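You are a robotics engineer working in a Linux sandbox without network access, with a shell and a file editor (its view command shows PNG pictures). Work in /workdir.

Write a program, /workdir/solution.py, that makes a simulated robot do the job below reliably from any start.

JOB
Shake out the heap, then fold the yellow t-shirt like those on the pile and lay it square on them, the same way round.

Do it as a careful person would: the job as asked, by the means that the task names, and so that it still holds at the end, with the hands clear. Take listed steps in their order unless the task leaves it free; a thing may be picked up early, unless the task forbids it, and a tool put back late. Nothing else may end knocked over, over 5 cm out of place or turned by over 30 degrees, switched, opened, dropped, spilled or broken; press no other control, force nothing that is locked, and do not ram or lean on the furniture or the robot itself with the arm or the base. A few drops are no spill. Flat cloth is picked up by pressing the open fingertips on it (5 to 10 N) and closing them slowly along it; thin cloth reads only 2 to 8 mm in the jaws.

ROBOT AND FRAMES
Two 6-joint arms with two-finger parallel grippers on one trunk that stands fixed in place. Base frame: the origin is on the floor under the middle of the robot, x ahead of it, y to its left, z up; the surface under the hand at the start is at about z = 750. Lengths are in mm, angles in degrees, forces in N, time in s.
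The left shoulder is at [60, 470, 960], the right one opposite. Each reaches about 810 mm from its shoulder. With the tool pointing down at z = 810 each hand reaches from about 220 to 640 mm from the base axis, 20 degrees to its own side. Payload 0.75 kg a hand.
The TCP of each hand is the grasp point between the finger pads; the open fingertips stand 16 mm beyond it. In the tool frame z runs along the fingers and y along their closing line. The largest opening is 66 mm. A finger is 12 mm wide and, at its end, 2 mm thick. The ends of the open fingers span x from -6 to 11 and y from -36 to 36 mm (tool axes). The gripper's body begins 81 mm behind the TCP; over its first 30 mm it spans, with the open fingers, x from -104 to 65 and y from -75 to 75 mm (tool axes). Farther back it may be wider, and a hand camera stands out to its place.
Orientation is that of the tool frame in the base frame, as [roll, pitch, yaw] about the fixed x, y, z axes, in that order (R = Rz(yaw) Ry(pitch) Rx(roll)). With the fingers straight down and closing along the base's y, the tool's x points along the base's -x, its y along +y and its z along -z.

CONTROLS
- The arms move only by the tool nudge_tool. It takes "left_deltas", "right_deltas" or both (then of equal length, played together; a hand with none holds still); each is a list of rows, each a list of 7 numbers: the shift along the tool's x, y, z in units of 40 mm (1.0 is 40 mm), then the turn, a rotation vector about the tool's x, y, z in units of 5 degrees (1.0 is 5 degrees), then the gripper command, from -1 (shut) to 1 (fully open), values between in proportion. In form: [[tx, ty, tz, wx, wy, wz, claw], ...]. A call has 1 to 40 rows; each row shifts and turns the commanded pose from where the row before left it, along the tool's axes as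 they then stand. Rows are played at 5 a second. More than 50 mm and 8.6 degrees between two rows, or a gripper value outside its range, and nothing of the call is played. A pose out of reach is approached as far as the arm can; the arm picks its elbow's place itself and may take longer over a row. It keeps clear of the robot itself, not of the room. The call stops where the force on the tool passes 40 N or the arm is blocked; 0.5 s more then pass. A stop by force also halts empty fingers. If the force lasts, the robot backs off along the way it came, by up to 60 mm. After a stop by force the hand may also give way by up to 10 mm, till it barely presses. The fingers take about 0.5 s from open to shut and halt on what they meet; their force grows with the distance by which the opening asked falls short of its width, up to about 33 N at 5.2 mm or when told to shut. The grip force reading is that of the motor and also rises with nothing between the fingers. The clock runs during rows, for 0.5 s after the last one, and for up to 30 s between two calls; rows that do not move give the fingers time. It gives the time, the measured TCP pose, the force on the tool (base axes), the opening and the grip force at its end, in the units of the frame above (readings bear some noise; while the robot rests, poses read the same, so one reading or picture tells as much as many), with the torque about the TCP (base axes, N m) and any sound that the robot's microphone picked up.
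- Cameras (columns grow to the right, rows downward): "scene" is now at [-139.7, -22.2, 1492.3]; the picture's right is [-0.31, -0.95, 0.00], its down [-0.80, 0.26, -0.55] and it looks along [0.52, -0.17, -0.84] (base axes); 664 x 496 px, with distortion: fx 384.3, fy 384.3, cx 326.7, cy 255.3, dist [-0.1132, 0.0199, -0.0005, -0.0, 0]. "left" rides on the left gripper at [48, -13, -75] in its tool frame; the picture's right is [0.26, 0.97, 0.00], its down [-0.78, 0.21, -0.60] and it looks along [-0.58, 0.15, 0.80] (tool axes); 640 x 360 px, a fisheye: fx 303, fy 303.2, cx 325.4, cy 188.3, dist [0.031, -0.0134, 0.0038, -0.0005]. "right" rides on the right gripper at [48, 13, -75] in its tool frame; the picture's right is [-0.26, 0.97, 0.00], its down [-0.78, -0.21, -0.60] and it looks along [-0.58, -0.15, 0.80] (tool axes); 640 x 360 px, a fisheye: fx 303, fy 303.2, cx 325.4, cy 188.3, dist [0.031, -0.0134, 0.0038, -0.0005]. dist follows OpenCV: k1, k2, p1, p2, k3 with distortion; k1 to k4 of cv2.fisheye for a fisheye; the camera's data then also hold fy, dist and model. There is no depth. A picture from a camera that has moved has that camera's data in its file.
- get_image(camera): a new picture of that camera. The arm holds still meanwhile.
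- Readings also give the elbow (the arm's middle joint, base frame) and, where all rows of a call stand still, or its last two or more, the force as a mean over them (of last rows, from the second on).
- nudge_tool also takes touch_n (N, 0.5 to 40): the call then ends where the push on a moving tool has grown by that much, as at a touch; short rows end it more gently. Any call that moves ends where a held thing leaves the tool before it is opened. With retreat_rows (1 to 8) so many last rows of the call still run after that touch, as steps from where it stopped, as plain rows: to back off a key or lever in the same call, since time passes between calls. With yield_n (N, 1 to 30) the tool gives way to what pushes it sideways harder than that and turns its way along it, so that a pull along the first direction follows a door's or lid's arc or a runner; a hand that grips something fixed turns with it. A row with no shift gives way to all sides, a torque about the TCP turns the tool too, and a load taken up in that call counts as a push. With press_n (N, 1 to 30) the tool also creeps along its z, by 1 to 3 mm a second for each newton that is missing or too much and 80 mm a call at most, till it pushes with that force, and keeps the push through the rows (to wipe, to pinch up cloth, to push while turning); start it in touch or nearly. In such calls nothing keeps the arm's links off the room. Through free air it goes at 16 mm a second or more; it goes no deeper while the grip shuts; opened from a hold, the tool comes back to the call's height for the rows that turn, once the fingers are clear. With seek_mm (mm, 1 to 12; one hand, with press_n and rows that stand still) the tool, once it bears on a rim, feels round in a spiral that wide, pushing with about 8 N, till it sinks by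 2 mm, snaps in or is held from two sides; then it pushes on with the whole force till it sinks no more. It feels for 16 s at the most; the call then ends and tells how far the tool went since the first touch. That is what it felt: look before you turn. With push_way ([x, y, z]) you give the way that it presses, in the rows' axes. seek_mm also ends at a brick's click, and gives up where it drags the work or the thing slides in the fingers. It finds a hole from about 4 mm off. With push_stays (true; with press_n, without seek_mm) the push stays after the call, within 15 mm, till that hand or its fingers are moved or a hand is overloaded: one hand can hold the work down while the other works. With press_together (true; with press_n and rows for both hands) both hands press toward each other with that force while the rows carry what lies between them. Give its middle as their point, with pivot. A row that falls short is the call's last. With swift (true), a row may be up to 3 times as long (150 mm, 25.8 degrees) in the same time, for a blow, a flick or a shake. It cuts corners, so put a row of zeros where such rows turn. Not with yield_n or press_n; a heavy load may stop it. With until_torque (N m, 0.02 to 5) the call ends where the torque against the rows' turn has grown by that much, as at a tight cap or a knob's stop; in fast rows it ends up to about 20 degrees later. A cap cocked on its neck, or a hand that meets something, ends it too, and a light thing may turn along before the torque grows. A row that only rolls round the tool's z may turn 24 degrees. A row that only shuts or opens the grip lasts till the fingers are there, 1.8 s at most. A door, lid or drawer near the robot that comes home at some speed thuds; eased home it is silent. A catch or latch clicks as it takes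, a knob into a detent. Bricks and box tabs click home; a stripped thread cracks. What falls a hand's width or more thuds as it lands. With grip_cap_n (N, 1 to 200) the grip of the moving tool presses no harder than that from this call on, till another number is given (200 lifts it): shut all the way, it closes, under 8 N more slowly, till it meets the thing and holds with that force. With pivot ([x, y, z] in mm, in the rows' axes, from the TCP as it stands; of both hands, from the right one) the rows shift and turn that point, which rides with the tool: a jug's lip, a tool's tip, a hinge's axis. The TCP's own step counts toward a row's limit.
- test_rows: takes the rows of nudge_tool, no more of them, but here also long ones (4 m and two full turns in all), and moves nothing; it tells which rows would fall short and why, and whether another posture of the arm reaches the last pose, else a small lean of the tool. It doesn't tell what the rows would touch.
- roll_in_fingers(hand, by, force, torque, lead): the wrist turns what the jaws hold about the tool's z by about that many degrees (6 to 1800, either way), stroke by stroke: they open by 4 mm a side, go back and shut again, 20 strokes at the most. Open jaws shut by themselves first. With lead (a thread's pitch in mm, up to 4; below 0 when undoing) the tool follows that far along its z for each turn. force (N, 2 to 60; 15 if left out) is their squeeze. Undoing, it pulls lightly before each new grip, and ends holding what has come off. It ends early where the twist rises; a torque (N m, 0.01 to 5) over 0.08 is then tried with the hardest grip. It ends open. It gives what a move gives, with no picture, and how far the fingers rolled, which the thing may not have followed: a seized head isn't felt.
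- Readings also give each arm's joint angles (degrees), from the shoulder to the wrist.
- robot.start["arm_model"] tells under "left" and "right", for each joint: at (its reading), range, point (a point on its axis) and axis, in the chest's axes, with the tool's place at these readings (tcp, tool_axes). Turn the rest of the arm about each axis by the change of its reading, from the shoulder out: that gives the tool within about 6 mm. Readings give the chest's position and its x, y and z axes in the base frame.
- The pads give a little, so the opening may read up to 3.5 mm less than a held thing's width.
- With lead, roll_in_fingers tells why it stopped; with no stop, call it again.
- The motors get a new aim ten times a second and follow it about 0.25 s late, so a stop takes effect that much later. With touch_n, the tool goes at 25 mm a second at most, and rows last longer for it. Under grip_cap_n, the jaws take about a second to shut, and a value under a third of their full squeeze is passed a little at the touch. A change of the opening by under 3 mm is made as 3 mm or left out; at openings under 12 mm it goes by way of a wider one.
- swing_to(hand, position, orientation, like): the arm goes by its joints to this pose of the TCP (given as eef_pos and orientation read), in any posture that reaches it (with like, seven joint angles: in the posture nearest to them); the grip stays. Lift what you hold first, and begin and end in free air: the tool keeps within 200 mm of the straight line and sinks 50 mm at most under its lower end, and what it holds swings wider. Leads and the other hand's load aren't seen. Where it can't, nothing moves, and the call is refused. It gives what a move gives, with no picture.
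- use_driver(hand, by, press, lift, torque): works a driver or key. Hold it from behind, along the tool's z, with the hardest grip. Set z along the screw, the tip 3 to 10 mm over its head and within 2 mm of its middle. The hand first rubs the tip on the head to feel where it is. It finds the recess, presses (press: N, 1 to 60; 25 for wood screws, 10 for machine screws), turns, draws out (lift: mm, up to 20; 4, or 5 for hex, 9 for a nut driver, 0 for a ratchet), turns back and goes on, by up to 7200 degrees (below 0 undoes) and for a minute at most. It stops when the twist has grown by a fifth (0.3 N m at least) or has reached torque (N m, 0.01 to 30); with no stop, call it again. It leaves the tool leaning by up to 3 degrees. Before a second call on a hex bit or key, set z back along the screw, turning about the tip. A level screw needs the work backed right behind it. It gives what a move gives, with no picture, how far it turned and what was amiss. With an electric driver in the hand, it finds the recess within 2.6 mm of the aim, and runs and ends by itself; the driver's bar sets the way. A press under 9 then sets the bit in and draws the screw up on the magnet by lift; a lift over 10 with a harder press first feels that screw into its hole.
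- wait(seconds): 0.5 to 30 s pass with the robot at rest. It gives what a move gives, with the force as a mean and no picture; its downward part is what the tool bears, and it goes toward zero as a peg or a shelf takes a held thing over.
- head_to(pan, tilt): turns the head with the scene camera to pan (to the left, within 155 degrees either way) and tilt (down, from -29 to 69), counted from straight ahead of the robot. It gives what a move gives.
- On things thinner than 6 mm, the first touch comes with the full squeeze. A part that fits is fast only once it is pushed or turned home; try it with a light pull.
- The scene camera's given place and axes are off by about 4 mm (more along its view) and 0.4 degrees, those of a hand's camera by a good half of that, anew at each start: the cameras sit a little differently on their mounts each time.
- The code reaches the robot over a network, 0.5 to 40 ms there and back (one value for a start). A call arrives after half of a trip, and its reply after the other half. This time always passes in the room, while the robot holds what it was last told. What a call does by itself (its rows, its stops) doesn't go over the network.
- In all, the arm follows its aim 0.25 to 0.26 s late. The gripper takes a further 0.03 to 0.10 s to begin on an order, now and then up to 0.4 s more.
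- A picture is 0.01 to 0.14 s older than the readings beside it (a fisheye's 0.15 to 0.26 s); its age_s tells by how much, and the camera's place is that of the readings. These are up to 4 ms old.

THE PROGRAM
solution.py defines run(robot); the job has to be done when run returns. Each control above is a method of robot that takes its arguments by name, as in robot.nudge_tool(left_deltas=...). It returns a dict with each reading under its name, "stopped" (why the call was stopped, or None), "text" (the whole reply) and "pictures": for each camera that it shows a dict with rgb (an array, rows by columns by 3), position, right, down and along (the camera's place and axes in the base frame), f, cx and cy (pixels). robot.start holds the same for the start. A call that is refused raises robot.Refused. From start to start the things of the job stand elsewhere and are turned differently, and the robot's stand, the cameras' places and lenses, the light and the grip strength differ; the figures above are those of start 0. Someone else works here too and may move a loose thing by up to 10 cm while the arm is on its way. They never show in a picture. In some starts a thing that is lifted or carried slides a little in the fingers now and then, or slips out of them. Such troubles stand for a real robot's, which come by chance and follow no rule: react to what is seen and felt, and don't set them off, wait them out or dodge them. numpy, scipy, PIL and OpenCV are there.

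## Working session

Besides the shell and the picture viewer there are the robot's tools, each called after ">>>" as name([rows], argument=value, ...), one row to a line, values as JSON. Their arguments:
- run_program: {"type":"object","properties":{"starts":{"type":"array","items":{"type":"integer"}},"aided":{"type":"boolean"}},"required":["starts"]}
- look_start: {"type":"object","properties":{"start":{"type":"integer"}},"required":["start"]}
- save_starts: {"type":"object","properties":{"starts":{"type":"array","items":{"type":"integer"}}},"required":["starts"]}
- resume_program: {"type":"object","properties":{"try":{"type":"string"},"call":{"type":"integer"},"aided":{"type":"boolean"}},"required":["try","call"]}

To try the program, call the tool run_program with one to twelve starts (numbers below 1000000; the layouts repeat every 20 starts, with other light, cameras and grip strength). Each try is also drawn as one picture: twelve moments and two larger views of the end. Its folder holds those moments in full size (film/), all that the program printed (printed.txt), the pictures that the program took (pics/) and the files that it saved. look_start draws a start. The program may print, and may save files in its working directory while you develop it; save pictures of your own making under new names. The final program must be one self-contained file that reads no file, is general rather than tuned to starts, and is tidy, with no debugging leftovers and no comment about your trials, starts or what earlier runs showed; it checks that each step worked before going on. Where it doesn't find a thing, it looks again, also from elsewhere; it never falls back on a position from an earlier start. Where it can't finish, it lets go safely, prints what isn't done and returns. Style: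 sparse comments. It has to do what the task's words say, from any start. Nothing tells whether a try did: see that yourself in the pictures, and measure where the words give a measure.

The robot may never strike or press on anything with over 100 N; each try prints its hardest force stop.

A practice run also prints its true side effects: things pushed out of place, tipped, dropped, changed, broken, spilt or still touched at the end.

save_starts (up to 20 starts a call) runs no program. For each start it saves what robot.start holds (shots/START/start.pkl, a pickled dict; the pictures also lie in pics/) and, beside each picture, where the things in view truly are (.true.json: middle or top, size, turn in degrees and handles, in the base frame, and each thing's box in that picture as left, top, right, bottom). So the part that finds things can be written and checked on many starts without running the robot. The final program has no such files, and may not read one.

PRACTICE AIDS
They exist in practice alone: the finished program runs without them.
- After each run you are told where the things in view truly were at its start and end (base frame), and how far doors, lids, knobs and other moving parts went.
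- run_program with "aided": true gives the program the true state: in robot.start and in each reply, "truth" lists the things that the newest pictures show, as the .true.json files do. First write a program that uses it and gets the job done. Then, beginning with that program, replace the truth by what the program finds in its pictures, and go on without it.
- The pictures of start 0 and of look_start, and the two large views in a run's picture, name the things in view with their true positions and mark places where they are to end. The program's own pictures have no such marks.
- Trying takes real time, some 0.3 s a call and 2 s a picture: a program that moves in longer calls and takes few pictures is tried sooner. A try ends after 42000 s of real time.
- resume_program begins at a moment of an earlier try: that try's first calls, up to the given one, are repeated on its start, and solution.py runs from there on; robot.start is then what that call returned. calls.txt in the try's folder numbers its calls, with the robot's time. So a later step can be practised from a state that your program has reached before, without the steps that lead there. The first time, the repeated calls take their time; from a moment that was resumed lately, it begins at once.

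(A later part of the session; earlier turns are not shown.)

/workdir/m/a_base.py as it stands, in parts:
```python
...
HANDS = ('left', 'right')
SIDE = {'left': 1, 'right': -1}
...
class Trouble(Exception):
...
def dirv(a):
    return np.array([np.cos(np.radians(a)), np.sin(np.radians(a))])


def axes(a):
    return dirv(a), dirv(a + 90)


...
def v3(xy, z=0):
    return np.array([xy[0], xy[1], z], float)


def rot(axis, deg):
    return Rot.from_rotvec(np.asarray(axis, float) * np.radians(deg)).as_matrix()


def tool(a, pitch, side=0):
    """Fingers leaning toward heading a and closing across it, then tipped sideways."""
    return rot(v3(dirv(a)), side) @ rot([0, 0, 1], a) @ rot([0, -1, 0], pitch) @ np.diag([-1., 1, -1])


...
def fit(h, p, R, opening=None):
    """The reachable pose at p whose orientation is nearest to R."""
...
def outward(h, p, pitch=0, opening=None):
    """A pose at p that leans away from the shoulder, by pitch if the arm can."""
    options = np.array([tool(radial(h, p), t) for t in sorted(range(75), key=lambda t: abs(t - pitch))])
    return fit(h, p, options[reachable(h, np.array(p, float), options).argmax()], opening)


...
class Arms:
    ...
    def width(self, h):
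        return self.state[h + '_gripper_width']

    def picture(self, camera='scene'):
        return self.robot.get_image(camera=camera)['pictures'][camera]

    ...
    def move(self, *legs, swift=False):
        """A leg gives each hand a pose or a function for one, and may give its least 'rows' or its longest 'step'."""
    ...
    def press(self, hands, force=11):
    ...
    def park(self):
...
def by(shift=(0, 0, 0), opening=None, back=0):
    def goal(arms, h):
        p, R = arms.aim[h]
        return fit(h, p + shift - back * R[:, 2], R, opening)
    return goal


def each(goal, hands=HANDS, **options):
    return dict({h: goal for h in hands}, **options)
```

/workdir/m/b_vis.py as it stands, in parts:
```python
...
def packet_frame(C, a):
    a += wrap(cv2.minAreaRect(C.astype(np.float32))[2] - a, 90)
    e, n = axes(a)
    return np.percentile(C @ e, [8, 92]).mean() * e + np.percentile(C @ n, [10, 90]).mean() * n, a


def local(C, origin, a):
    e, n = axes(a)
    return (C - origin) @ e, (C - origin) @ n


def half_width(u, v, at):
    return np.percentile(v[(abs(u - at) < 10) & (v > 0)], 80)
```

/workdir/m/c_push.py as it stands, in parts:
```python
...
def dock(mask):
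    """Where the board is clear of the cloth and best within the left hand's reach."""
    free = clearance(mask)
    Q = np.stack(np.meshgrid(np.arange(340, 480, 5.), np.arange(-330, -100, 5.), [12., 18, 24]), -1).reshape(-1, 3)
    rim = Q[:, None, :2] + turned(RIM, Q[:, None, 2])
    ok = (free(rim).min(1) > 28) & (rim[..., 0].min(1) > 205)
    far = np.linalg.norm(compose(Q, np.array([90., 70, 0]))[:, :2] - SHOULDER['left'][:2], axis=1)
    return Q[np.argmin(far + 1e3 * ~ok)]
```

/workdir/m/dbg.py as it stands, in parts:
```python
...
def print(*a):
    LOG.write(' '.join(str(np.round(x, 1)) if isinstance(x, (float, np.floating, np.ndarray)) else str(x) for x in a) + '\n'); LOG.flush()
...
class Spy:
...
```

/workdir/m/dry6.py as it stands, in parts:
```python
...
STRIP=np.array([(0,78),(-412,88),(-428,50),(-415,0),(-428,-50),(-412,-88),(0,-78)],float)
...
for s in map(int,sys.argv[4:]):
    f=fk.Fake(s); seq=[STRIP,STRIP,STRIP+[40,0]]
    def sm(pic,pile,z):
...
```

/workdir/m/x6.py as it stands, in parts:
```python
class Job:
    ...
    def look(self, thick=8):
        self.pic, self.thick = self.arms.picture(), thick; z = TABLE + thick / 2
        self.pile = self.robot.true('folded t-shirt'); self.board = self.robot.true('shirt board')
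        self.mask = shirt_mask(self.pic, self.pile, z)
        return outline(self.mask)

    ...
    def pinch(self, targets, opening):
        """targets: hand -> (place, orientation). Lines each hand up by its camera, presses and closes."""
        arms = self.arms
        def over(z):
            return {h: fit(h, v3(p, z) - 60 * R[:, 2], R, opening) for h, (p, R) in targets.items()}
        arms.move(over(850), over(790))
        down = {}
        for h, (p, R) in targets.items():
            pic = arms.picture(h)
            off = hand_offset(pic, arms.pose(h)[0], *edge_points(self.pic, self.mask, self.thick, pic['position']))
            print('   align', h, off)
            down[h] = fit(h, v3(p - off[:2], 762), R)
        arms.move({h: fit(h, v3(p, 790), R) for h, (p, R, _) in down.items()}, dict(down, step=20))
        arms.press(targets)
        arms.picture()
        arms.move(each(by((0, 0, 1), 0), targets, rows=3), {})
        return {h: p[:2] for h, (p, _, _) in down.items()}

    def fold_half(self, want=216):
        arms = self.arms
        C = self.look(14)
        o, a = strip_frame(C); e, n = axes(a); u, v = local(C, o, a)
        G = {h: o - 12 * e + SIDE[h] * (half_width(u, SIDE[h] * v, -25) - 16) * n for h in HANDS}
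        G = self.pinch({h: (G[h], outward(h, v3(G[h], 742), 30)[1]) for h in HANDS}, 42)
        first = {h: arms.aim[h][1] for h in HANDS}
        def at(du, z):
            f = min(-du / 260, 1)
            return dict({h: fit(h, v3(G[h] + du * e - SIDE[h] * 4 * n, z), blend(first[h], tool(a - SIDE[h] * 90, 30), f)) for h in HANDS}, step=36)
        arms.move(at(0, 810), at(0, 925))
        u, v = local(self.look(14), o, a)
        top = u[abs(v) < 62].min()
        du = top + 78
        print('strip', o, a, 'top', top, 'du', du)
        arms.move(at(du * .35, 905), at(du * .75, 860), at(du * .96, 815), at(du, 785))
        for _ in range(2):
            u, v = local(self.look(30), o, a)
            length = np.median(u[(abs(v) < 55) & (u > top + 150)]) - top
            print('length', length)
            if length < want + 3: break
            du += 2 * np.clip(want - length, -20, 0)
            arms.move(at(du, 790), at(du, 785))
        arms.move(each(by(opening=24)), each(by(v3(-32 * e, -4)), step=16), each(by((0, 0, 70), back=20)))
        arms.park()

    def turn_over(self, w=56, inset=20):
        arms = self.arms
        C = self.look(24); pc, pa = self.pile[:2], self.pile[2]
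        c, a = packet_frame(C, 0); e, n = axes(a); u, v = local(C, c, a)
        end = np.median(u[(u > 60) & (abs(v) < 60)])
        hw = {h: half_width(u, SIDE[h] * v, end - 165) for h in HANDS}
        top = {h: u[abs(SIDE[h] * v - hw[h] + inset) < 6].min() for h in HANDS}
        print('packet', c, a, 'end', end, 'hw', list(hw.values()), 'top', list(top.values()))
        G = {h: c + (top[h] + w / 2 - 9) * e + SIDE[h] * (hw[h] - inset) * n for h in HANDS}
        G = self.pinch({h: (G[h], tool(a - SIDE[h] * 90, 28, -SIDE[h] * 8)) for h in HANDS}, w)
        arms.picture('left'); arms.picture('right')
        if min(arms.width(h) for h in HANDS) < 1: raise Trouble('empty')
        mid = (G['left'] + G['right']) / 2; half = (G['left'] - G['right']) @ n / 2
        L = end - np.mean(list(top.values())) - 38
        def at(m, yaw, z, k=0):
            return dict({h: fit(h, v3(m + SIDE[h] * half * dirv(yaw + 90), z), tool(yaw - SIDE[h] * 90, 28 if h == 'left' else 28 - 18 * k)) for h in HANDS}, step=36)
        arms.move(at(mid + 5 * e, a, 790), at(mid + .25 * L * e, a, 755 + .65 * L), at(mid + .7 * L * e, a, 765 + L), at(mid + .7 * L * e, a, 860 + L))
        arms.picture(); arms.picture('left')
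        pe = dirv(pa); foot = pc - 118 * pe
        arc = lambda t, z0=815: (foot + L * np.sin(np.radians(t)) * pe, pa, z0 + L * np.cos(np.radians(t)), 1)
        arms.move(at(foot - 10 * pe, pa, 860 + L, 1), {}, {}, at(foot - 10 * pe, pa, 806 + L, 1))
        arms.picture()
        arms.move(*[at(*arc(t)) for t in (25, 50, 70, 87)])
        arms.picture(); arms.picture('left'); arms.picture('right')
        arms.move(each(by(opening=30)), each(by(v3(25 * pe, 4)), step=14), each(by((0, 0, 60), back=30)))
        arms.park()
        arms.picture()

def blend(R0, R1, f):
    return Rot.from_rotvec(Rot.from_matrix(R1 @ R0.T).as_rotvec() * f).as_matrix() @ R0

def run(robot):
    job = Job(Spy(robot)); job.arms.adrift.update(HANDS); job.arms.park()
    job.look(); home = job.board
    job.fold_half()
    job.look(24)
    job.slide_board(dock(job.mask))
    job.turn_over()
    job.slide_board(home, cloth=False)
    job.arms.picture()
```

View /workdir/tmp/o.png

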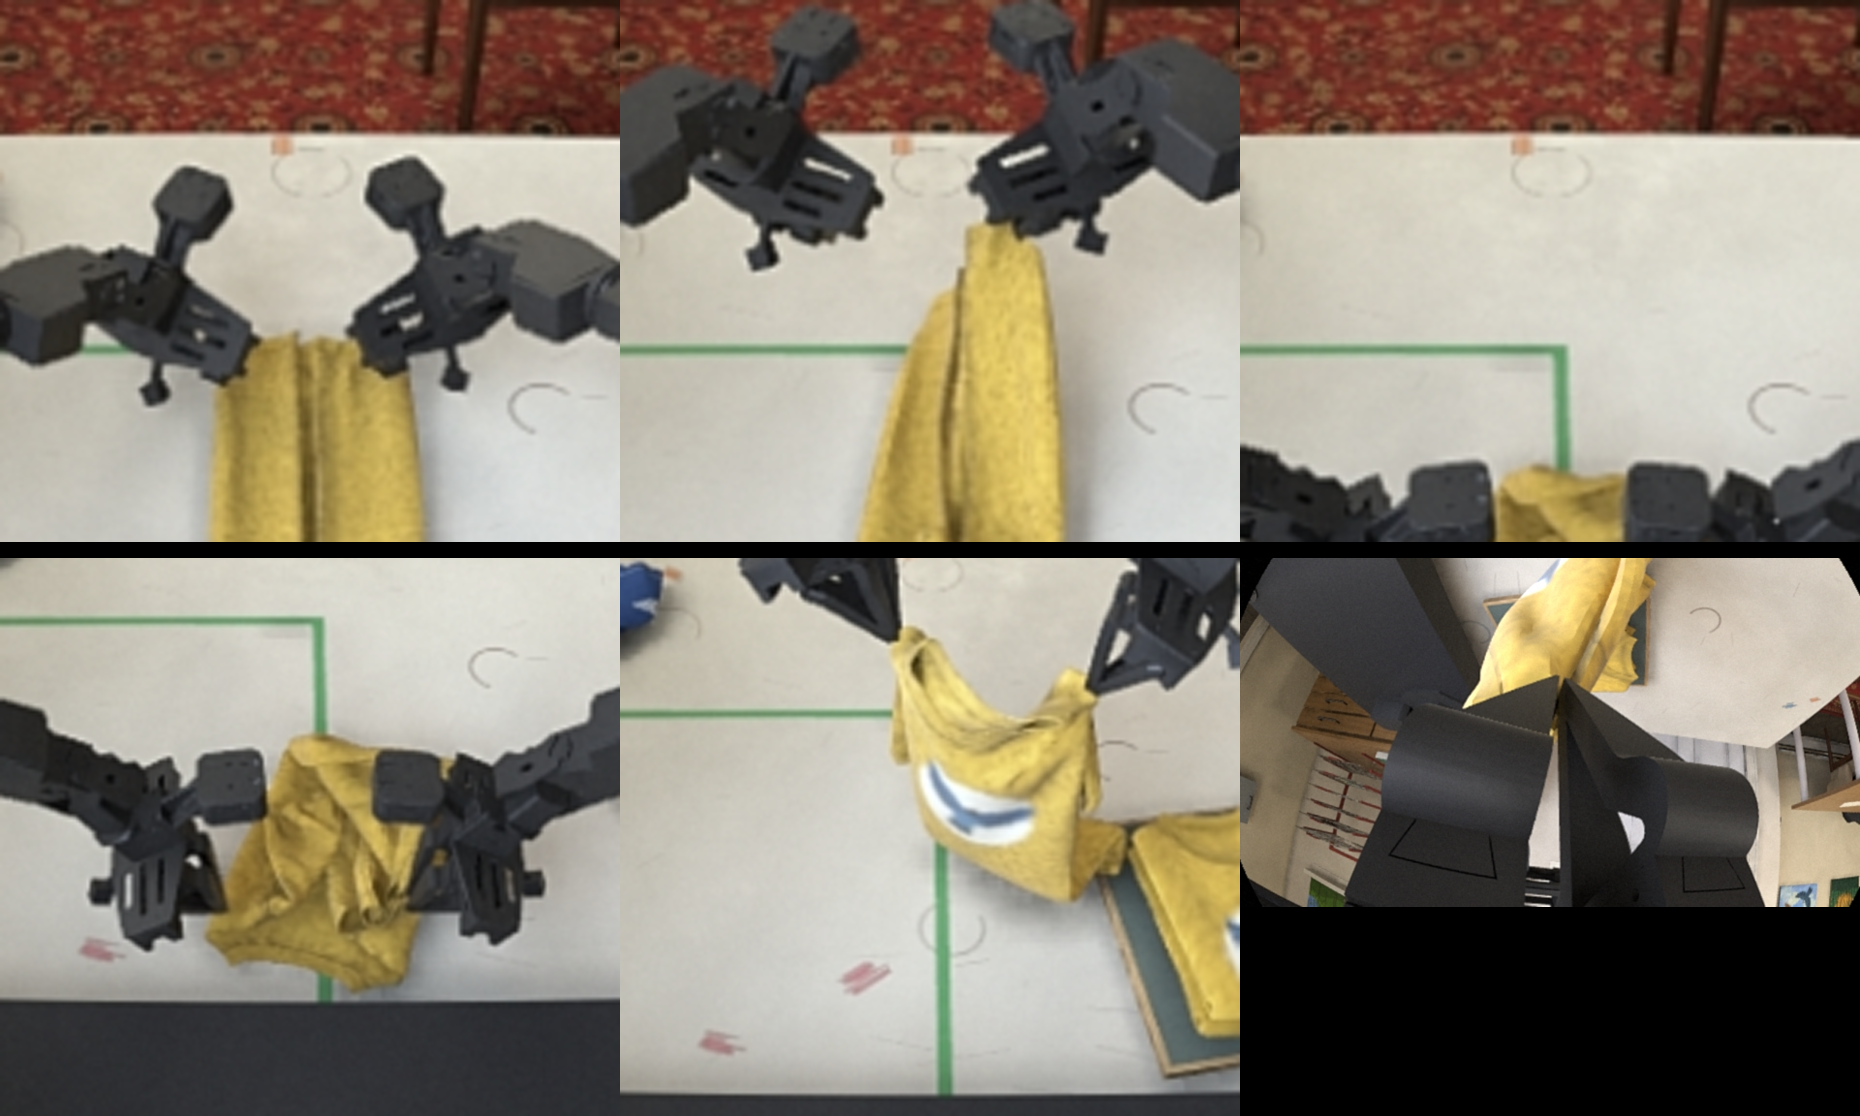

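```bash
cd /workdir; python3 - <<'E'
s=open('m/x6.py').read()
s=s.replace("arms.move(each(by((0, 0, 1), 0), targets, rows=3), {})","arms.move(each(by((0, 0, 3.5), 0), targets, rows=3), each(by((0, 0, 1.5)), targets))\n        if min(arms.width(h) for h in targets) < 1: raise Trouble('empty')")
s=s.replace("o - 12 * e + SIDE[h] * (half_width(u, SIDE[h] * v, -25) - 16) * n","o - 22 * e + SIDE[h] * (half_width(u, SIDE[h] * v, -25) - 20) * n")
s=s.replace("du = top + 78","du = top + 90")
s=s.replace("arms.move(each(by(opening=24)), each(by(v3(-32 * e, -4)), step=16)","arms.move(each(by(v3(-4 * e), 24), rows=2), each(by(v3(-32 * e, -2)), step=16)")
s=s.replace("arms.move(each(by(opening=30)), each(by(v3(25 * pe, 4)), step=14), each(by((0, 0, 60), back=30)))","arms.move(each(by(v3(4 * pe), 30), rows=2), each(by(v3(22 * pe, 4)), step=14), each(by((0, 0, 60), back=30)))")
s=s.replace("half = (G['left'] - G['right']) @ n / 2","half = (G['left'] - G['right']) @ n / 2 + 4")
s=s.replace("        arms.picture()\n        arms.move(each(by((0, 0, 3.5)","        arms.move(each(by((0, 0, 3.5)")
open('m/x6.py','w').write(s)
s=open('m/c_push.py').read()
s=s.replace("free(rim).min(1) > 28","free(rim).min(1) > 22")
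open('m/c_push.py','w').write(s)
E
cat m/a_base.py m/b_vis.py m/c_push.py m/dbg.py m/x6.py > solution.py; python3 m/dry6.py 650 -10 0 3 2>&1 | cut -c1-300
```

```text
['pinch:517', 'fold_half:528'] {'hands': (-19, 3)}
['press:161', 'pinch:518'] {'hands': (-21, 0)}
['pinch:519', 'fold_half:528'] {'hands': (-21, 0)}
['fold_half:533', 'run:583'] {'hands': (-13, 1)}
['fold_half:538', 'run:583'] {'hands': (-28, 0)}
['fold_half:546', 'run:583'] {'hands': (-44, 4)}
  stroke right 14 [ 419. -434.   29.] -> [ 379. -283.] 21
  stroke right 14 [ 379. -283.   21.] -> [ 420. -434.] 30
3 time 61
```

>>> resume_program(try="008_start3", call=39, aided=true)

```text
start 3: the program ran to its end; ended at 136 s after 63 calls; force stops 0; side effects: none; picture: runs/014_start3/film.png
truly, at the start (base frame, mm): t-shirt middle [410.0, -9.0, 780.0], its own corners (two of the hem, then the upper outer ends) [[392.0, -28.0, 762.0], [416.0, -27.0, 751.0], [502.0, -63.0, 751.0], [343.0, 70.0, 766.0]], the middle of its top edge [448.0, 31.0, 752.0], 21% lying open; folded t-shirt middle [420.0, -435.0, 793.0], turned -60.0 degrees; folded t-shirt middle [420.0, -437.0, 772.0], turned -62.0 degrees; shirt board middle [419.0, -434.0, 756.0], turned -61.0 degrees
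truly, at the end (base frame, mm): t-shirt middle [370.0, -412.0, 807.0], its own corners (two of the hem, then the upper outer ends) [[474.0, -384.0, 808.0], [499.0, -509.0, 818.0], [267.0, -421.0, 797.0], [386.0, -332.0, 800.0]], the middle of its top edge [280.0, -314.0, 752.0], 34% lying open; folded t-shirt middle [432.0, -442.0, 793.0], turned -63.0 degrees; folded t-shirt middle [433.0, -445.0, 772.0], turned -64.0 degrees; shirt board middle [431.0, -441.0, 756.0], turned -64.0 degrees
```

```bash
cd /workdir; cat runs/014_start3/log.txt | cut -c1-200 | sed -n 12,125p; ls runs/014_start3/pics/*.png | xargs -n1 basename | tr '\n' ' '
```

```text
#6 nudge_tool pinch<fold_half dt 4 07:25 clock 75.6 stop None
    l [599, 75, 834] lag [-2, 4, -5] F [1, 0, 4] w 42.9 q [0, 37, 0]
    r [603, -93, 834] lag [-2, -2, -8] F [1, 0, 3] w 42.9 q [0, 45, 1]
#7 get_image pinch<fold_half.l dt 2 07:25 clock None stop None
   align left [ 4.9 -2.7  1.9 -4.5 -0.3  1.7]
#8 get_image pinch<fold_half.r dt 1 07:25 clock None stop None
   align right [ 5.3  4.9  2.2  4.2 -0.3 -0.7]
#9 nudge_tool pinch<fold_half dt 12 07:25 clock 77.5 stop None
    l [622, 58, 755] lag [-1, 5, -7] F [-12, 10, 7] w 42.9 q [0, 36, 0]
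    r [624, -78, 758] lag [-1, 1, -4] F [1, 1, 6] w 41.8 q [0, 42, 0]
#10 nudge_tool press<pinch<fold_half dt 9 07:26 clock 78.2 stop None
    l [625, 55, 755] lag [2, 2, 3] F [-11, 9, 11] w 42.9 q [0, 34, 0]
    r [626, -76, 757] lag [2, 3, 7] F [-6, -5, 12] w 41.8 q [0, 40, 0]
#11 nudge_tool pinch<fold_half dt 25 07:26 clock 80.1 stop None
    l [622, 48, 756] lag [-1, -5, -1] F [8, -7, 6] w 3.3 q [0, 34, 0]
    r [623, -71, 758] lag [-1, 8, 3] F [8, 7, 6] w 5.2 q [0, 41, 0]
#12 nudge_tool fold_half dt 29 07:26 clock 81.8 stop None
    l [616, 49, 887] lag [-7, 0, -38] F [0, 0, -5] w 3.3 q [2, 58, 0]
    r [622, -80, 890] lag [-2, -5, -35] F [1, 0, -6] w 4.1 q [-2, 62, 0]
#13 get_image look<fold_half.s dt 2 07:26 clock None stop None
    T [[651, 7, 891], [641, -31, 892], [394, -90, 769], [399, 46, 774]] [273.0, -21.0, 752.0] 0.4 907.0
strip [651.1 -10.6] 0.8 top -384.0 du -294.0
#14 nudge_tool fold_half dt 38 07:27 clock 84.6 stop None
    l [328, 50, 781] lag [-1, 5, -4] F [2, 0, 3] w 3.0 q [43, 27, -75]
    r [329, -82, 780] lag [-2, -3, -5] F [2, 1, 3] w 3.7 q [49, 28, -86]
#15 get_image look<fold_half.s dt 1 07:27 clock None stop None
    T [[318, 15, 798], [306, -38, 782], [387, -91, 763], [382, 50, 763]] [271.0, -22.0, 752.0] 0.2 800.0
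length 220.6
#16 nudge_tool fold_half dt 17 07:27 clock 85.6 stop None
    l [319, 49, 776] lag [-1, 5, -9] F [4, -2, -1] w 3.0 q [44, 26, -75]
    r [319, -85, 774] lag [-2, -6, -11] F [4, 4, -1] w 4.1 q [50, 27, -86]
#17 get_image look<fold_half.s dt 2 07:27 clock None stop None
    T [[311, 19, 795], [296, -40, 776], [380, -92, 762], [375, 50, 765]] [264.0, -23.0, 752.0] 0.2 795.0
length 207.4
#18 nudge_tool fold_half dt 31 07:28 clock 87.5 stop None
    l [275, 61, 854] lag [-9, 7, -17] F [-1, 0, -6] w 24.1 q [32, 33, -58]
    r [279, -93, 851] lag [-7, -4, -19] F [-1, 0, -5] w 24.4 q [36, 33, -68]
#19 nudge_tool park<fold_half dt 5 07:28 clock 88.8 stop None
    l [295, 502, 1023] lag [5, 2, -7] F [-5, -1, -4] w 46.2 q [0, 87, -18]
    r [285, -502, 1026] lag [-5, -2, -4] F [-5, 0, -3] w 46.6 q [0, 88, -19]
#20 get_image look.s dt 1 07:28 clock None stop None
    T [[277, 7, 765], [294, -37, 761], [380, -92, 763], [377, 50, 766]] [264.0, -23.0, 752.0] 0.3 790.0
#21 get_image look<slide_board.s dt 1 07:28 clock None stop None
    T [[277, 7, 765], [294, -37, 761], [380, -92, 763], [377, 50, 766]] [264.0, -23.0, 752.0] 0.3 790.0
board [ 419. -434.   29.] goal [ 365. -270.   12.]
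#22 nudge_tool stroke<slide_board dt 5 07:28 clock 92.3 stop None
    r [454, -586, 760] lag [-4, 0, -2] F [1, -1, 3] w 65.9 q [10, 61, 34]
#23 nudge_tool press<stroke<slide_board dt 1 07:28 clock 93.0 stop None
    r [454, -586, 756] lag [-4, 0, -3] F [0, -1, 2] w 65.9 q [10, 60, 34]
#24 nudge_tool press<stroke<slide_board dt 1 07:28 clock 93.7 stop None
    r [452, -586, 753] lag [-5, 1, -4] F [-2, 1, 2] w 65.9 q [10, 60, 34]
#25 nudge_tool press<stroke<slide_board dt 1 07:28 clock 94.4 stop None
    r [452, -585, 751] lag [-5, 1, -3] F [-3, 0, 5] w 65.9 q [10, 60, 34]
#26 nudge_tool press<stroke<slide_board dt 2 07:28 clock 95.2 stop None
    r [452, -585, 750] lag [-5, 1, -2] F [-4, 2, 7] w 65.5 q [10, 60, 34]
#27 nudge_tool stroke<slide_board dt 10 07:28 clock 99.3 stop None
    r [344, -414, 752] lag [-2, -8, -4] F [6, -5, -4] w 65.9 q [25, 34, 60]
#28 nudge_tool stroke<slide_board dt 2 07:28 clock 100.0 stop None
    r [343, -407, 752] lag [-1, -8, -4] F [5, -6, -4] w 65.9 q [26, 33, 61]
#29 nudge_tool stroke<slide_board dt 4 07:29 clock 101.7 stop None
    r [349, -446, 919] lag [-4, 0, -11] F [0, 0, -5] w 65.9 q [14, 69, 69]
#30 nudge_tool park<slide_board dt 3 07:29 clock 103.0 stop None
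    l [296, 504, 1025] lag [6, 4, -5] F [-2, -1, -2] w 46.2 q [0, 87, -18]
    r [288, -499, 1022] lag [-2, 1, -8] F [1, 0, -4] w 45.9 q [0, 88, -17]
#31 get_image look<slide_board.s dt 2 07:29 clock None stop None
    T [[277, 7, 765], [294, -37, 761], [380, -92, 763], [377, 50, 766]] [264.0, -23.0, 752.0] 0.3 790.0
board [ 372. -274.    7.] goal [ 365. -270.   12.]
#32 get_image look<turn_over.s dt 2 07:29 clock None stop None
    T [[277, 7, 765], [294, -37, 761], [380, -92, 763], [377, 50, 766]] [264.0, -23.0, 752.0] 0.3 790.0
packet [374.8 -15.2] 0.0 end 113.2 hw [np.float64(91.22484667548265), np.float64(89.58679341260464)] top [np.float64(-113.23943519531929), np.float64(-107.33332320174054)]
#33 nudge_tool pinch<turn_over dt 5 07:29 clock 106.1 stop None
    l [289, 87, 839] lag [1, 3, -4] F [1, 0, 3] w 55.1 q [38, 40, -67]
    r [293, -115, 839] lag [-1, -2, -3] F [1, 0, 3] w 55.1 q [40, 40, -73]
#34 get_image pinch<turn_over.l dt 5 07:29 clock None stop None
   align left [ 1.3  6.7  1.5 -3.5  0.   5.1]
#35 get_image pinch<turn_over.r dt 2 07:29 clock None stop None
   align right [ 2.4  3.4  2.3  4.6 -1.2 -1.9]
#36 nudge_tool pinch<turn_over dt 11 07:29 clock 107.5 stop None
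    l [276, 53, 758] lag [-3, 4, -4] F [-4, 6, 8] w 55.1 q [49, 31, -77]
    r [281, -89, 762] lag [-3, -1, 0] F [-4, -6, 10] w 54.4 q [52, 31, -84]
#37 nudge_tool press<pinch<turn_over dt 11 07:29 clock 108.2 stop None
    l [277, 52, 758] lag [-2, 3, -2] F [-2, 4, 9] w 54.8 q [50, 31, -77]
#38 nudge_tool press<pinch<turn_over dt 14 07:29 clock 108.9 stop None
    l [277, 52, 758] lag [-2, 3, -1] F [-4, 6, 11] w 54.8 q [50, 30, -78]
#39 nudge_tool pinch<turn_over dt 29 07:30 clock 110.7 stop None
    l [277, 56, 753] lag [-2, 7, -11] F [0, 3, -1] w 1.5 q [48, 31, -76]
    r [281, -90, 760] lag [-3, -2, -7] F [1, 1, -2] w 3.0 q [52, 30, -84]
#40 get_image turn_over.l dt 2 07:30 clock None stop None
#41 get_image turn_over.r dt 2 07:30 clock None stop None
#42 nudge_tool turn_over dt 34 07:31 clock 113.5 stop None
    l [409, 52, 1027] lag [-2, -1, -18] F [-5, 4, -4] w 1.5 q [21, 76, -50]
    r [408, -93, 1022] lag [-4, 0, -24] F [1, 1, -4] w 3.0 q [22, 74, -55]
#43 get_image turn_over.s dt 1 07:31 clock None stop None
    T [[394, 3, 1019], [371, -80, 996], [367, -93, 764], [365, 48, 773]] [256.0, -20.0, 752.0] 0.2 1047.0
#44 get_image turn_over.l dt 2 07:31 clock None stop None
#45 nudge_tool turn_over dt 35 07:31 clock 116.7 stop None
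    l [235, -220, 983] lag [0, 2, -9] F [1, -1, 4] w 1.5 q [6, 54, -10]
    r [252, -364, 993] lag [-3, 2, 2] F [0, 0, 3] w 3.0 q [10, 80, -80]
#46 get_image turn_over.s dt 2 07:31 clock None stop None
    T [[231, -262, 974], [219, -359, 957], [223, -201, 801], [366, -164, 804]] [278.0, -95.0, 752.0] 0.2 1012.0
#47 nudge_tool turn_over dt 27 07:32 clock 119.2 stop None
    l [421, -193, 813] lag [-7, 2, -12] F [-3, 3, 4] w 1.5 q [26, 28, -44]
    r [444, -337, 822] lag [-4, 1, -3] F [1, 1, 3] w 3.0 q [12, 53, -92]
#48 get_image turn_over.s dt 1 07:32 clock None stop None
    T [[430, -233, 813], [413, -359, 824], [225, -204, 799], [367, -165, 803]] [277.0, -96.0, 752.0] 0.3 877.0
#49 get_image turn_over.l dt 2 07:32 clock None stop None
#50 get_image turn_over.r dt 2 07:32 clock None stop None
#51 nudge_tool turn_over dt 20 07:32 clock 121.0 stop None
    l [444, -165, 871] lag [-3, 1, -32] F [9, -12, -5] w 30.3 q [55, 22, -73]
    r [470, -338, 901] lag [-6, 2, -18] F [-1, 1, -4] w 29.6 q [11, 71, -90]
#52 nudge_tool park<turn_over dt 5 07:32 clock 122.7 stop None
    l [289, 494, 1017] lag [-1, -6, -13] F [0, 0, -4] w 46.2 q [0, 86, -16]
    r [290, -493, 1029] lag [0, 7, -1] F [5, 0, 3] w 45.5 q [0, 88, -17]
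#53 get_image turn_over.s dt 1 07:32 clock None stop None
055_scene.png 056_scene.png 058_left.png 059_right.png 065_scene.png 067_scene.png 069_scene.png 072_scene.png 073_scene.png 085_scene.png 086_scene.png 088_left.png 089_right.png 095_left.png 096_right.png 098_scene.png 099_left.png 101_scene.png 103_scene.png 104_left.png 105_right.png 108_scene.png 109_scene.png 118_scene.png 119_scene.png 
```

View /workdir/runs/014_start3/film.png

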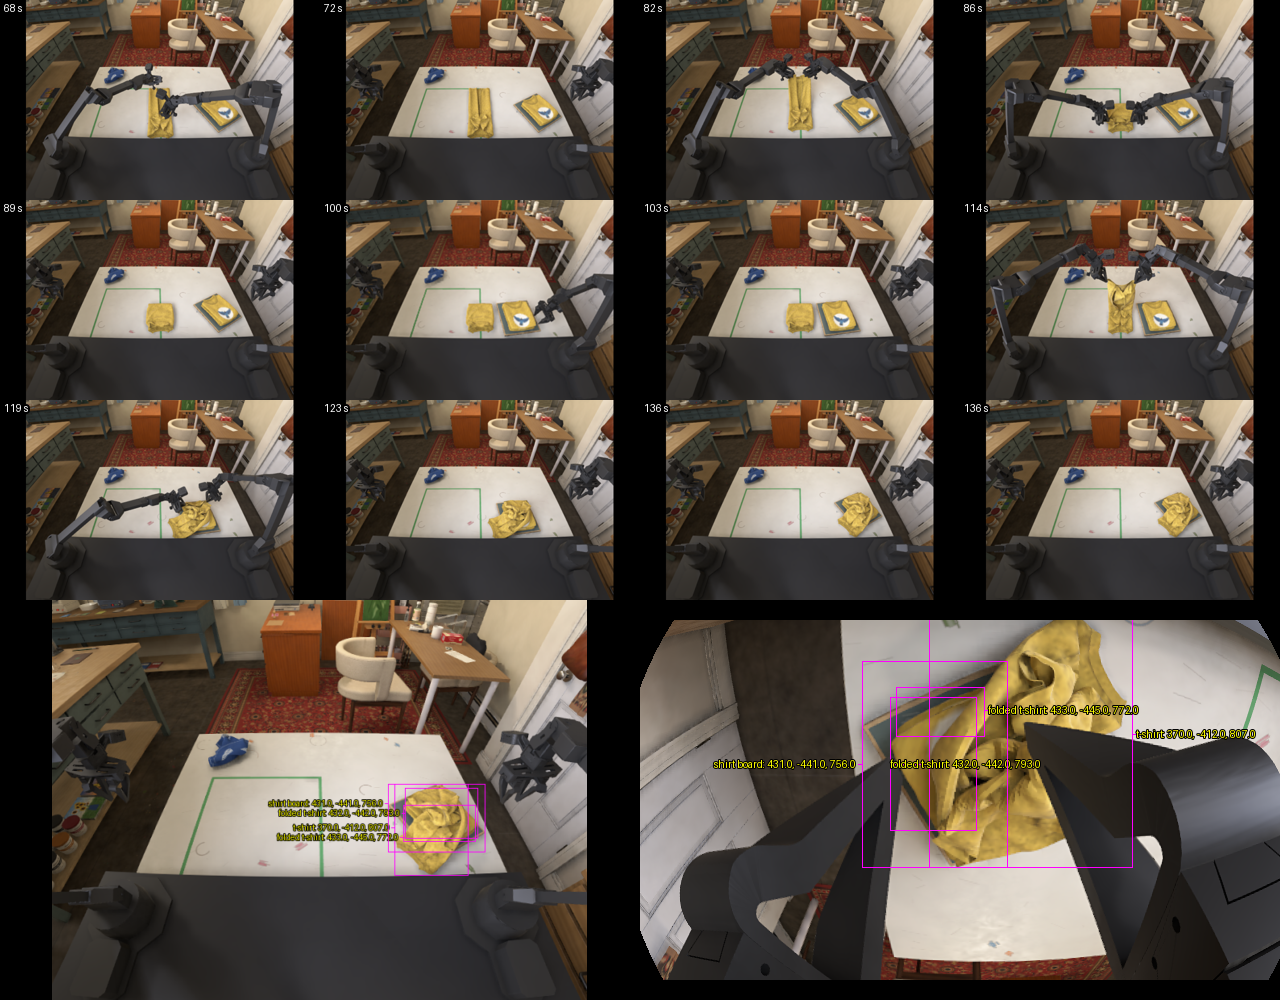

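```bash
cd /workdir; sed -n 66,74p runs/014_start3/calls.txt; python3 - <<'E'
s=open('m/x6.py').read()
i=s.index('    def turn_over'); j=s.index('def blend')
s=s[:i]+'''    def turn_over(self, w=46, inset=20, roll=0):
        arms = self.arms
        C = self.look(24); pc, pa = self.pile[:2], self.pile[2]
        c, a = packet_frame(C, 0); e, n = axes(a); u, v = local(C, c, a)
        top = np.percentile(u, 3)
        hw = {h: half_width(u, SIDE[h] * v, top + 175) for h in HANDS}
        end = {h: u[abs(SIDE[h] * v - hw[h] + inset) < 6].max() - 5 for h in HANDS}
        print('packet', c, a, 'top', top, 'hw', np.array(list(hw.values())), 'end', np.array(list(end.values())))
        G = {h: c + (end[h] - w / 2 + 6) * e + SIDE[h] * (hw[h] - inset) * n for h in HANDS}
        def hand(h, yaw, pitch, f, side=0):
            return tool(yaw - SIDE[h] * 90, pitch, side) @ rot([0, 0, 1], -SIDE[h] * roll * (1 - f))
        G = self.pinch({h: (G[h], hand(h, a, 28, 0, SIDE[h] * 8)) for h in HANDS}, w)
        arms.picture('left'); arms.picture('right')
        mid = (G['left'] + G['right']) / 2; half = (G['left'] - G['right']) @ n / 2 + 3
        L = np.mean(list(end.values())) - top - 12
        def at(m, yaw, z, f, pitch=28):
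            return dict({h: fit(h, v3(m + SIDE[h] * half * dirv(yaw + 90), z), hand(h, yaw, pitch, f)) for h in HANDS}, step=36)
        hi = 55 if roll else 28
        arms.move(at(mid - 5 * e, a, 800, .05), at(mid - .25 * L * e, a, 765 + .65 * L, .25, hi), at(mid - .6 * L * e, a, 775 + L, .45, hi), at(mid - .6 * L * e, a, 870 + L, .5, hi))
        arms.picture(); arms.picture('left')
        pe = dirv(pa); foot = pc + 95 * pe
        arms.move(at(foot, pa, 870 + L, .5, hi), {}, {}, at(foot - 5 * pe, pa, 822 + L, .5, hi))
        arms.picture(); arms.picture('left')
        way = [(.25, .9), (.55, .68), (.85, .35), (1, .08)]
        arms.move(*[at(foot - f * 195 * pe, pa, 812 + k * L, .5 + f / 2, hi) for f, k in way])
        arms.picture(); arms.picture('left'); arms.picture('right')
        arms.move(each(by(v3(-4 * pe), 26), rows=2), each(by(v3(-22 * pe, 2)), step=14), each(by((0, 0, 70), back=30)))
        arms.park()
        arms.picture()
        for h in HANDS:
            p = v3(pc + SIDE[h] * 110 * dirv(pa + 90), 900)
            arms.move({h: outward(h, p, 30, 66)}, swift=True); arms.picture(h); arms.park()

'''+s[j:]
s=s.replace("arms.press(targets)","arms.press(targets, 13)")
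s=s.replace("arms.move(each(by((0, 0, 3.5), 0), targets, rows=3), each(by((0, 0, 1.5)), targets))","arms.move(each(by((0, 0, -3.3), 0), targets, rows=3), each(by((0, 0, 1.2)), targets))")
i=s.index('def run(robot)')
s=s[:i]+'''def run(robot):
    job = Job(Spy(robot)); job.arms.adrift.update(HANDS); job.arms.park()
    job.turn_over()
'''
open('m/x7.py','w').write(s)
s=open('m/dry6.py').read().replace("seq=[STRIP,STRIP,STRIP+[40,0]]","seq=[]\n    for t in f.truth[1:]: t['centre'][:2]=[372,-274]; t['yaw']=-83")
open('m/dry7.py','w').write(s)
E
cat m/a_base.py m/b_vis.py m/c_push.py m/dbg.py m/x7.py > solution.py; python3 m/dry7.py 650 -10 0 3 2>&1 | cut -c1-300; grep -A2 turn_over tmp/log.txt | grep -v '^    T' | cut -c1-100 | head -60
```

```text
66 99.3 s nudge_tool
67 100.0 s nudge_tool
68 101.7 s nudge_tool
69 103.0 s nudge_tool
70 103.0 s get_image
71 103.1 s get_image
72 106.1 s nudge_tool
73 106.1 s get_image
74 106.1 s get_image
3 time 28
#4 get_image look<turn_over.s dt 0 07:36 clock None stop None
packet [372.6  -9. ] 0.0 top -108.8 hw [85. 85.] end [100.4 100.4]
#5 nudge_tool pinch<turn_over dt 0 07:36 clock 7.8 stop None
    l [449, 84, 842] lag [0, 0, 0] F [0, 0, 0] w 46.0 q [28, 38, -73]
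    r [449, -102, 842] lag [0, 0, 0] F [0, 0, 0] w 46.0 q [30, 38, -76]
#6 get_image pinch<turn_over.l dt 0 07:36 clock None stop None
   align left [0. 0. 0. 0. 0. 0.]
#7 get_image pinch<turn_over.r dt 0 07:36 clock None stop None
   align right [0. 0. 0. 0. 0. 0.]
#8 nudge_tool pinch<turn_over dt 0 07:36 clock 9.1 stop None
    l [456, 56, 762] lag [0, 0, 0] F [0, 0, 0] w 46.0 q [32, 31, -77]
    r [456, -74, 762] lag [0, 0, 0] F [0, 0, 0] w 46.0 q [35, 30, -81]
#9 nudge_tool press<pinch<turn_over dt 0 07:36 clock 9.8 stop None
    l [456, 56, 751] lag [0, 0, 0] F [0, 0, 18] w 46.0 q [33, 30, -78]
    r [456, -74, 752] lag [0, 0, 0] F [0, 0, 15] w 46.0 q [36, 30, -82]
#10 nudge_tool pinch<turn_over dt 0 07:36 clock 11.1 stop None
    l [456, 56, 749] lag [0, 0, 0] F [0, 0, 24] w 3 q [34, 30, -78]
    r [456, -74, 750] lag [0, 0, 0] F [0, 0, 21] w 3 q [36, 29, -83]
#11 get_image turn_over.l dt 0 07:36 clock None stop None
#12 get_image turn_over.r dt 0 07:36 clock None stop None
#13 nudge_tool turn_over dt 0 07:36 clock 13.8 stop None
    l [338, 59, 1067] lag [0, 0, 0] F [0, 0, 0] w 3 q [19, 72, -44]
    r [338, -77, 1067] lag [0, 0, 0] F [0, 0, 0] w 3 q [20, 72, -47]
#14 get_image turn_over.s dt 0 07:36 clock None stop None
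#15 get_image turn_over.l dt 0 07:36 clock None stop None
#16 nudge_tool turn_over dt 0 07:36 clock 16.7 stop None
    l [453, -196, 1019] lag [0, 0, 0] F [0, 0, 0] w 3 q [33, 28, -52]
    r [470, -331, 1019] lag [0, 0, 0] F [0, 0, 0] w 3 q [28, 86, -94]
#17 get_image turn_over.s dt 0 07:36 clock None stop None
#18 get_image turn_over.l dt 0 07:36 clock None stop None
#19 nudge_tool turn_over dt 0 07:36 clock 19.2 stop None
    l [264, -219, 828] lag [0, 0, 0] F [0, 0, 0] w 3 q [10, 49, -16]
    r [281, -354, 828] lag [0, 0, 0] F [0, 0, 0] w 3 q [41, 46, -125]
#20 get_image turn_over.s dt 0 07:36 clock None stop None
#21 get_image turn_over.l dt 0 07:36 clock None stop None
#22 get_image turn_over.r dt 0 07:36 clock None stop None
#23 nudge_tool turn_over dt 0 07:36 clock 21.1 stop None
    l [237, -204, 924] lag [0, 0, 0] F [0, 0, 0] w 26.0 q [8, 55, -12]
    r [257, -371, 926] lag [0, 0, 0] F [0, 0, 0] w 26.0 q [30, 68, -111]
#24 nudge_tool park<turn_over dt 0 07:36 clock 22.8 stop None
    l [290, 500, 1030] lag [0, 0, 0] F [0, 0, 0] w 46.0 q [0, 88, -18]
    r [290, -500, 1030] lag [0, 0, 0] F [0, 0, 0] w 46.0 q [0, 88, -17]
#25 get_image turn_over.s dt 0 07:36 clock None stop None
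#26 nudge_tool turn_over dt 0 07:36 clock 24.3 stop None
    l [359, -165, 900] lag [0, 0, 0] F [0, 0, 0] w 66.0 q [0, 56, 0]
#27 get_image turn_over.l dt 0 07:36 clock None stop None
#28 nudge_tool park<turn_over dt 0 07:36 clock 25.8 stop None
    l [290, 500, 1030] lag [0, 0, 0] F [0, 0, 0] w 46.0 q [0, 88, -17]
    r [290, -500, 1030] lag [0, 0, 0] F [0, 0, 0] w 46.0 q [0, 88, -17]
#29 nudge_tool turn_over dt 0 07:36 clock 26.7 stop None
    r [385, -383, 900] lag [0, 0, 0] F [0, 0, 0] w 66.0 q [0, 23, 0]
#30 get_image turn_over.r dt 0 07:36 clock None stop None
#31 nudge_tool park<turn_over dt 0 07:36 clock 27.6 stop None
    l [290, 500, 1030] lag [0, 0, 0] F [0, 0, 0] w 46.0 q [0, 88, -17]
    r [290, -500, 1030] lag [0, 0, 0] F [0, 0, 0] w 46.0 q [0, 88, -17]
```

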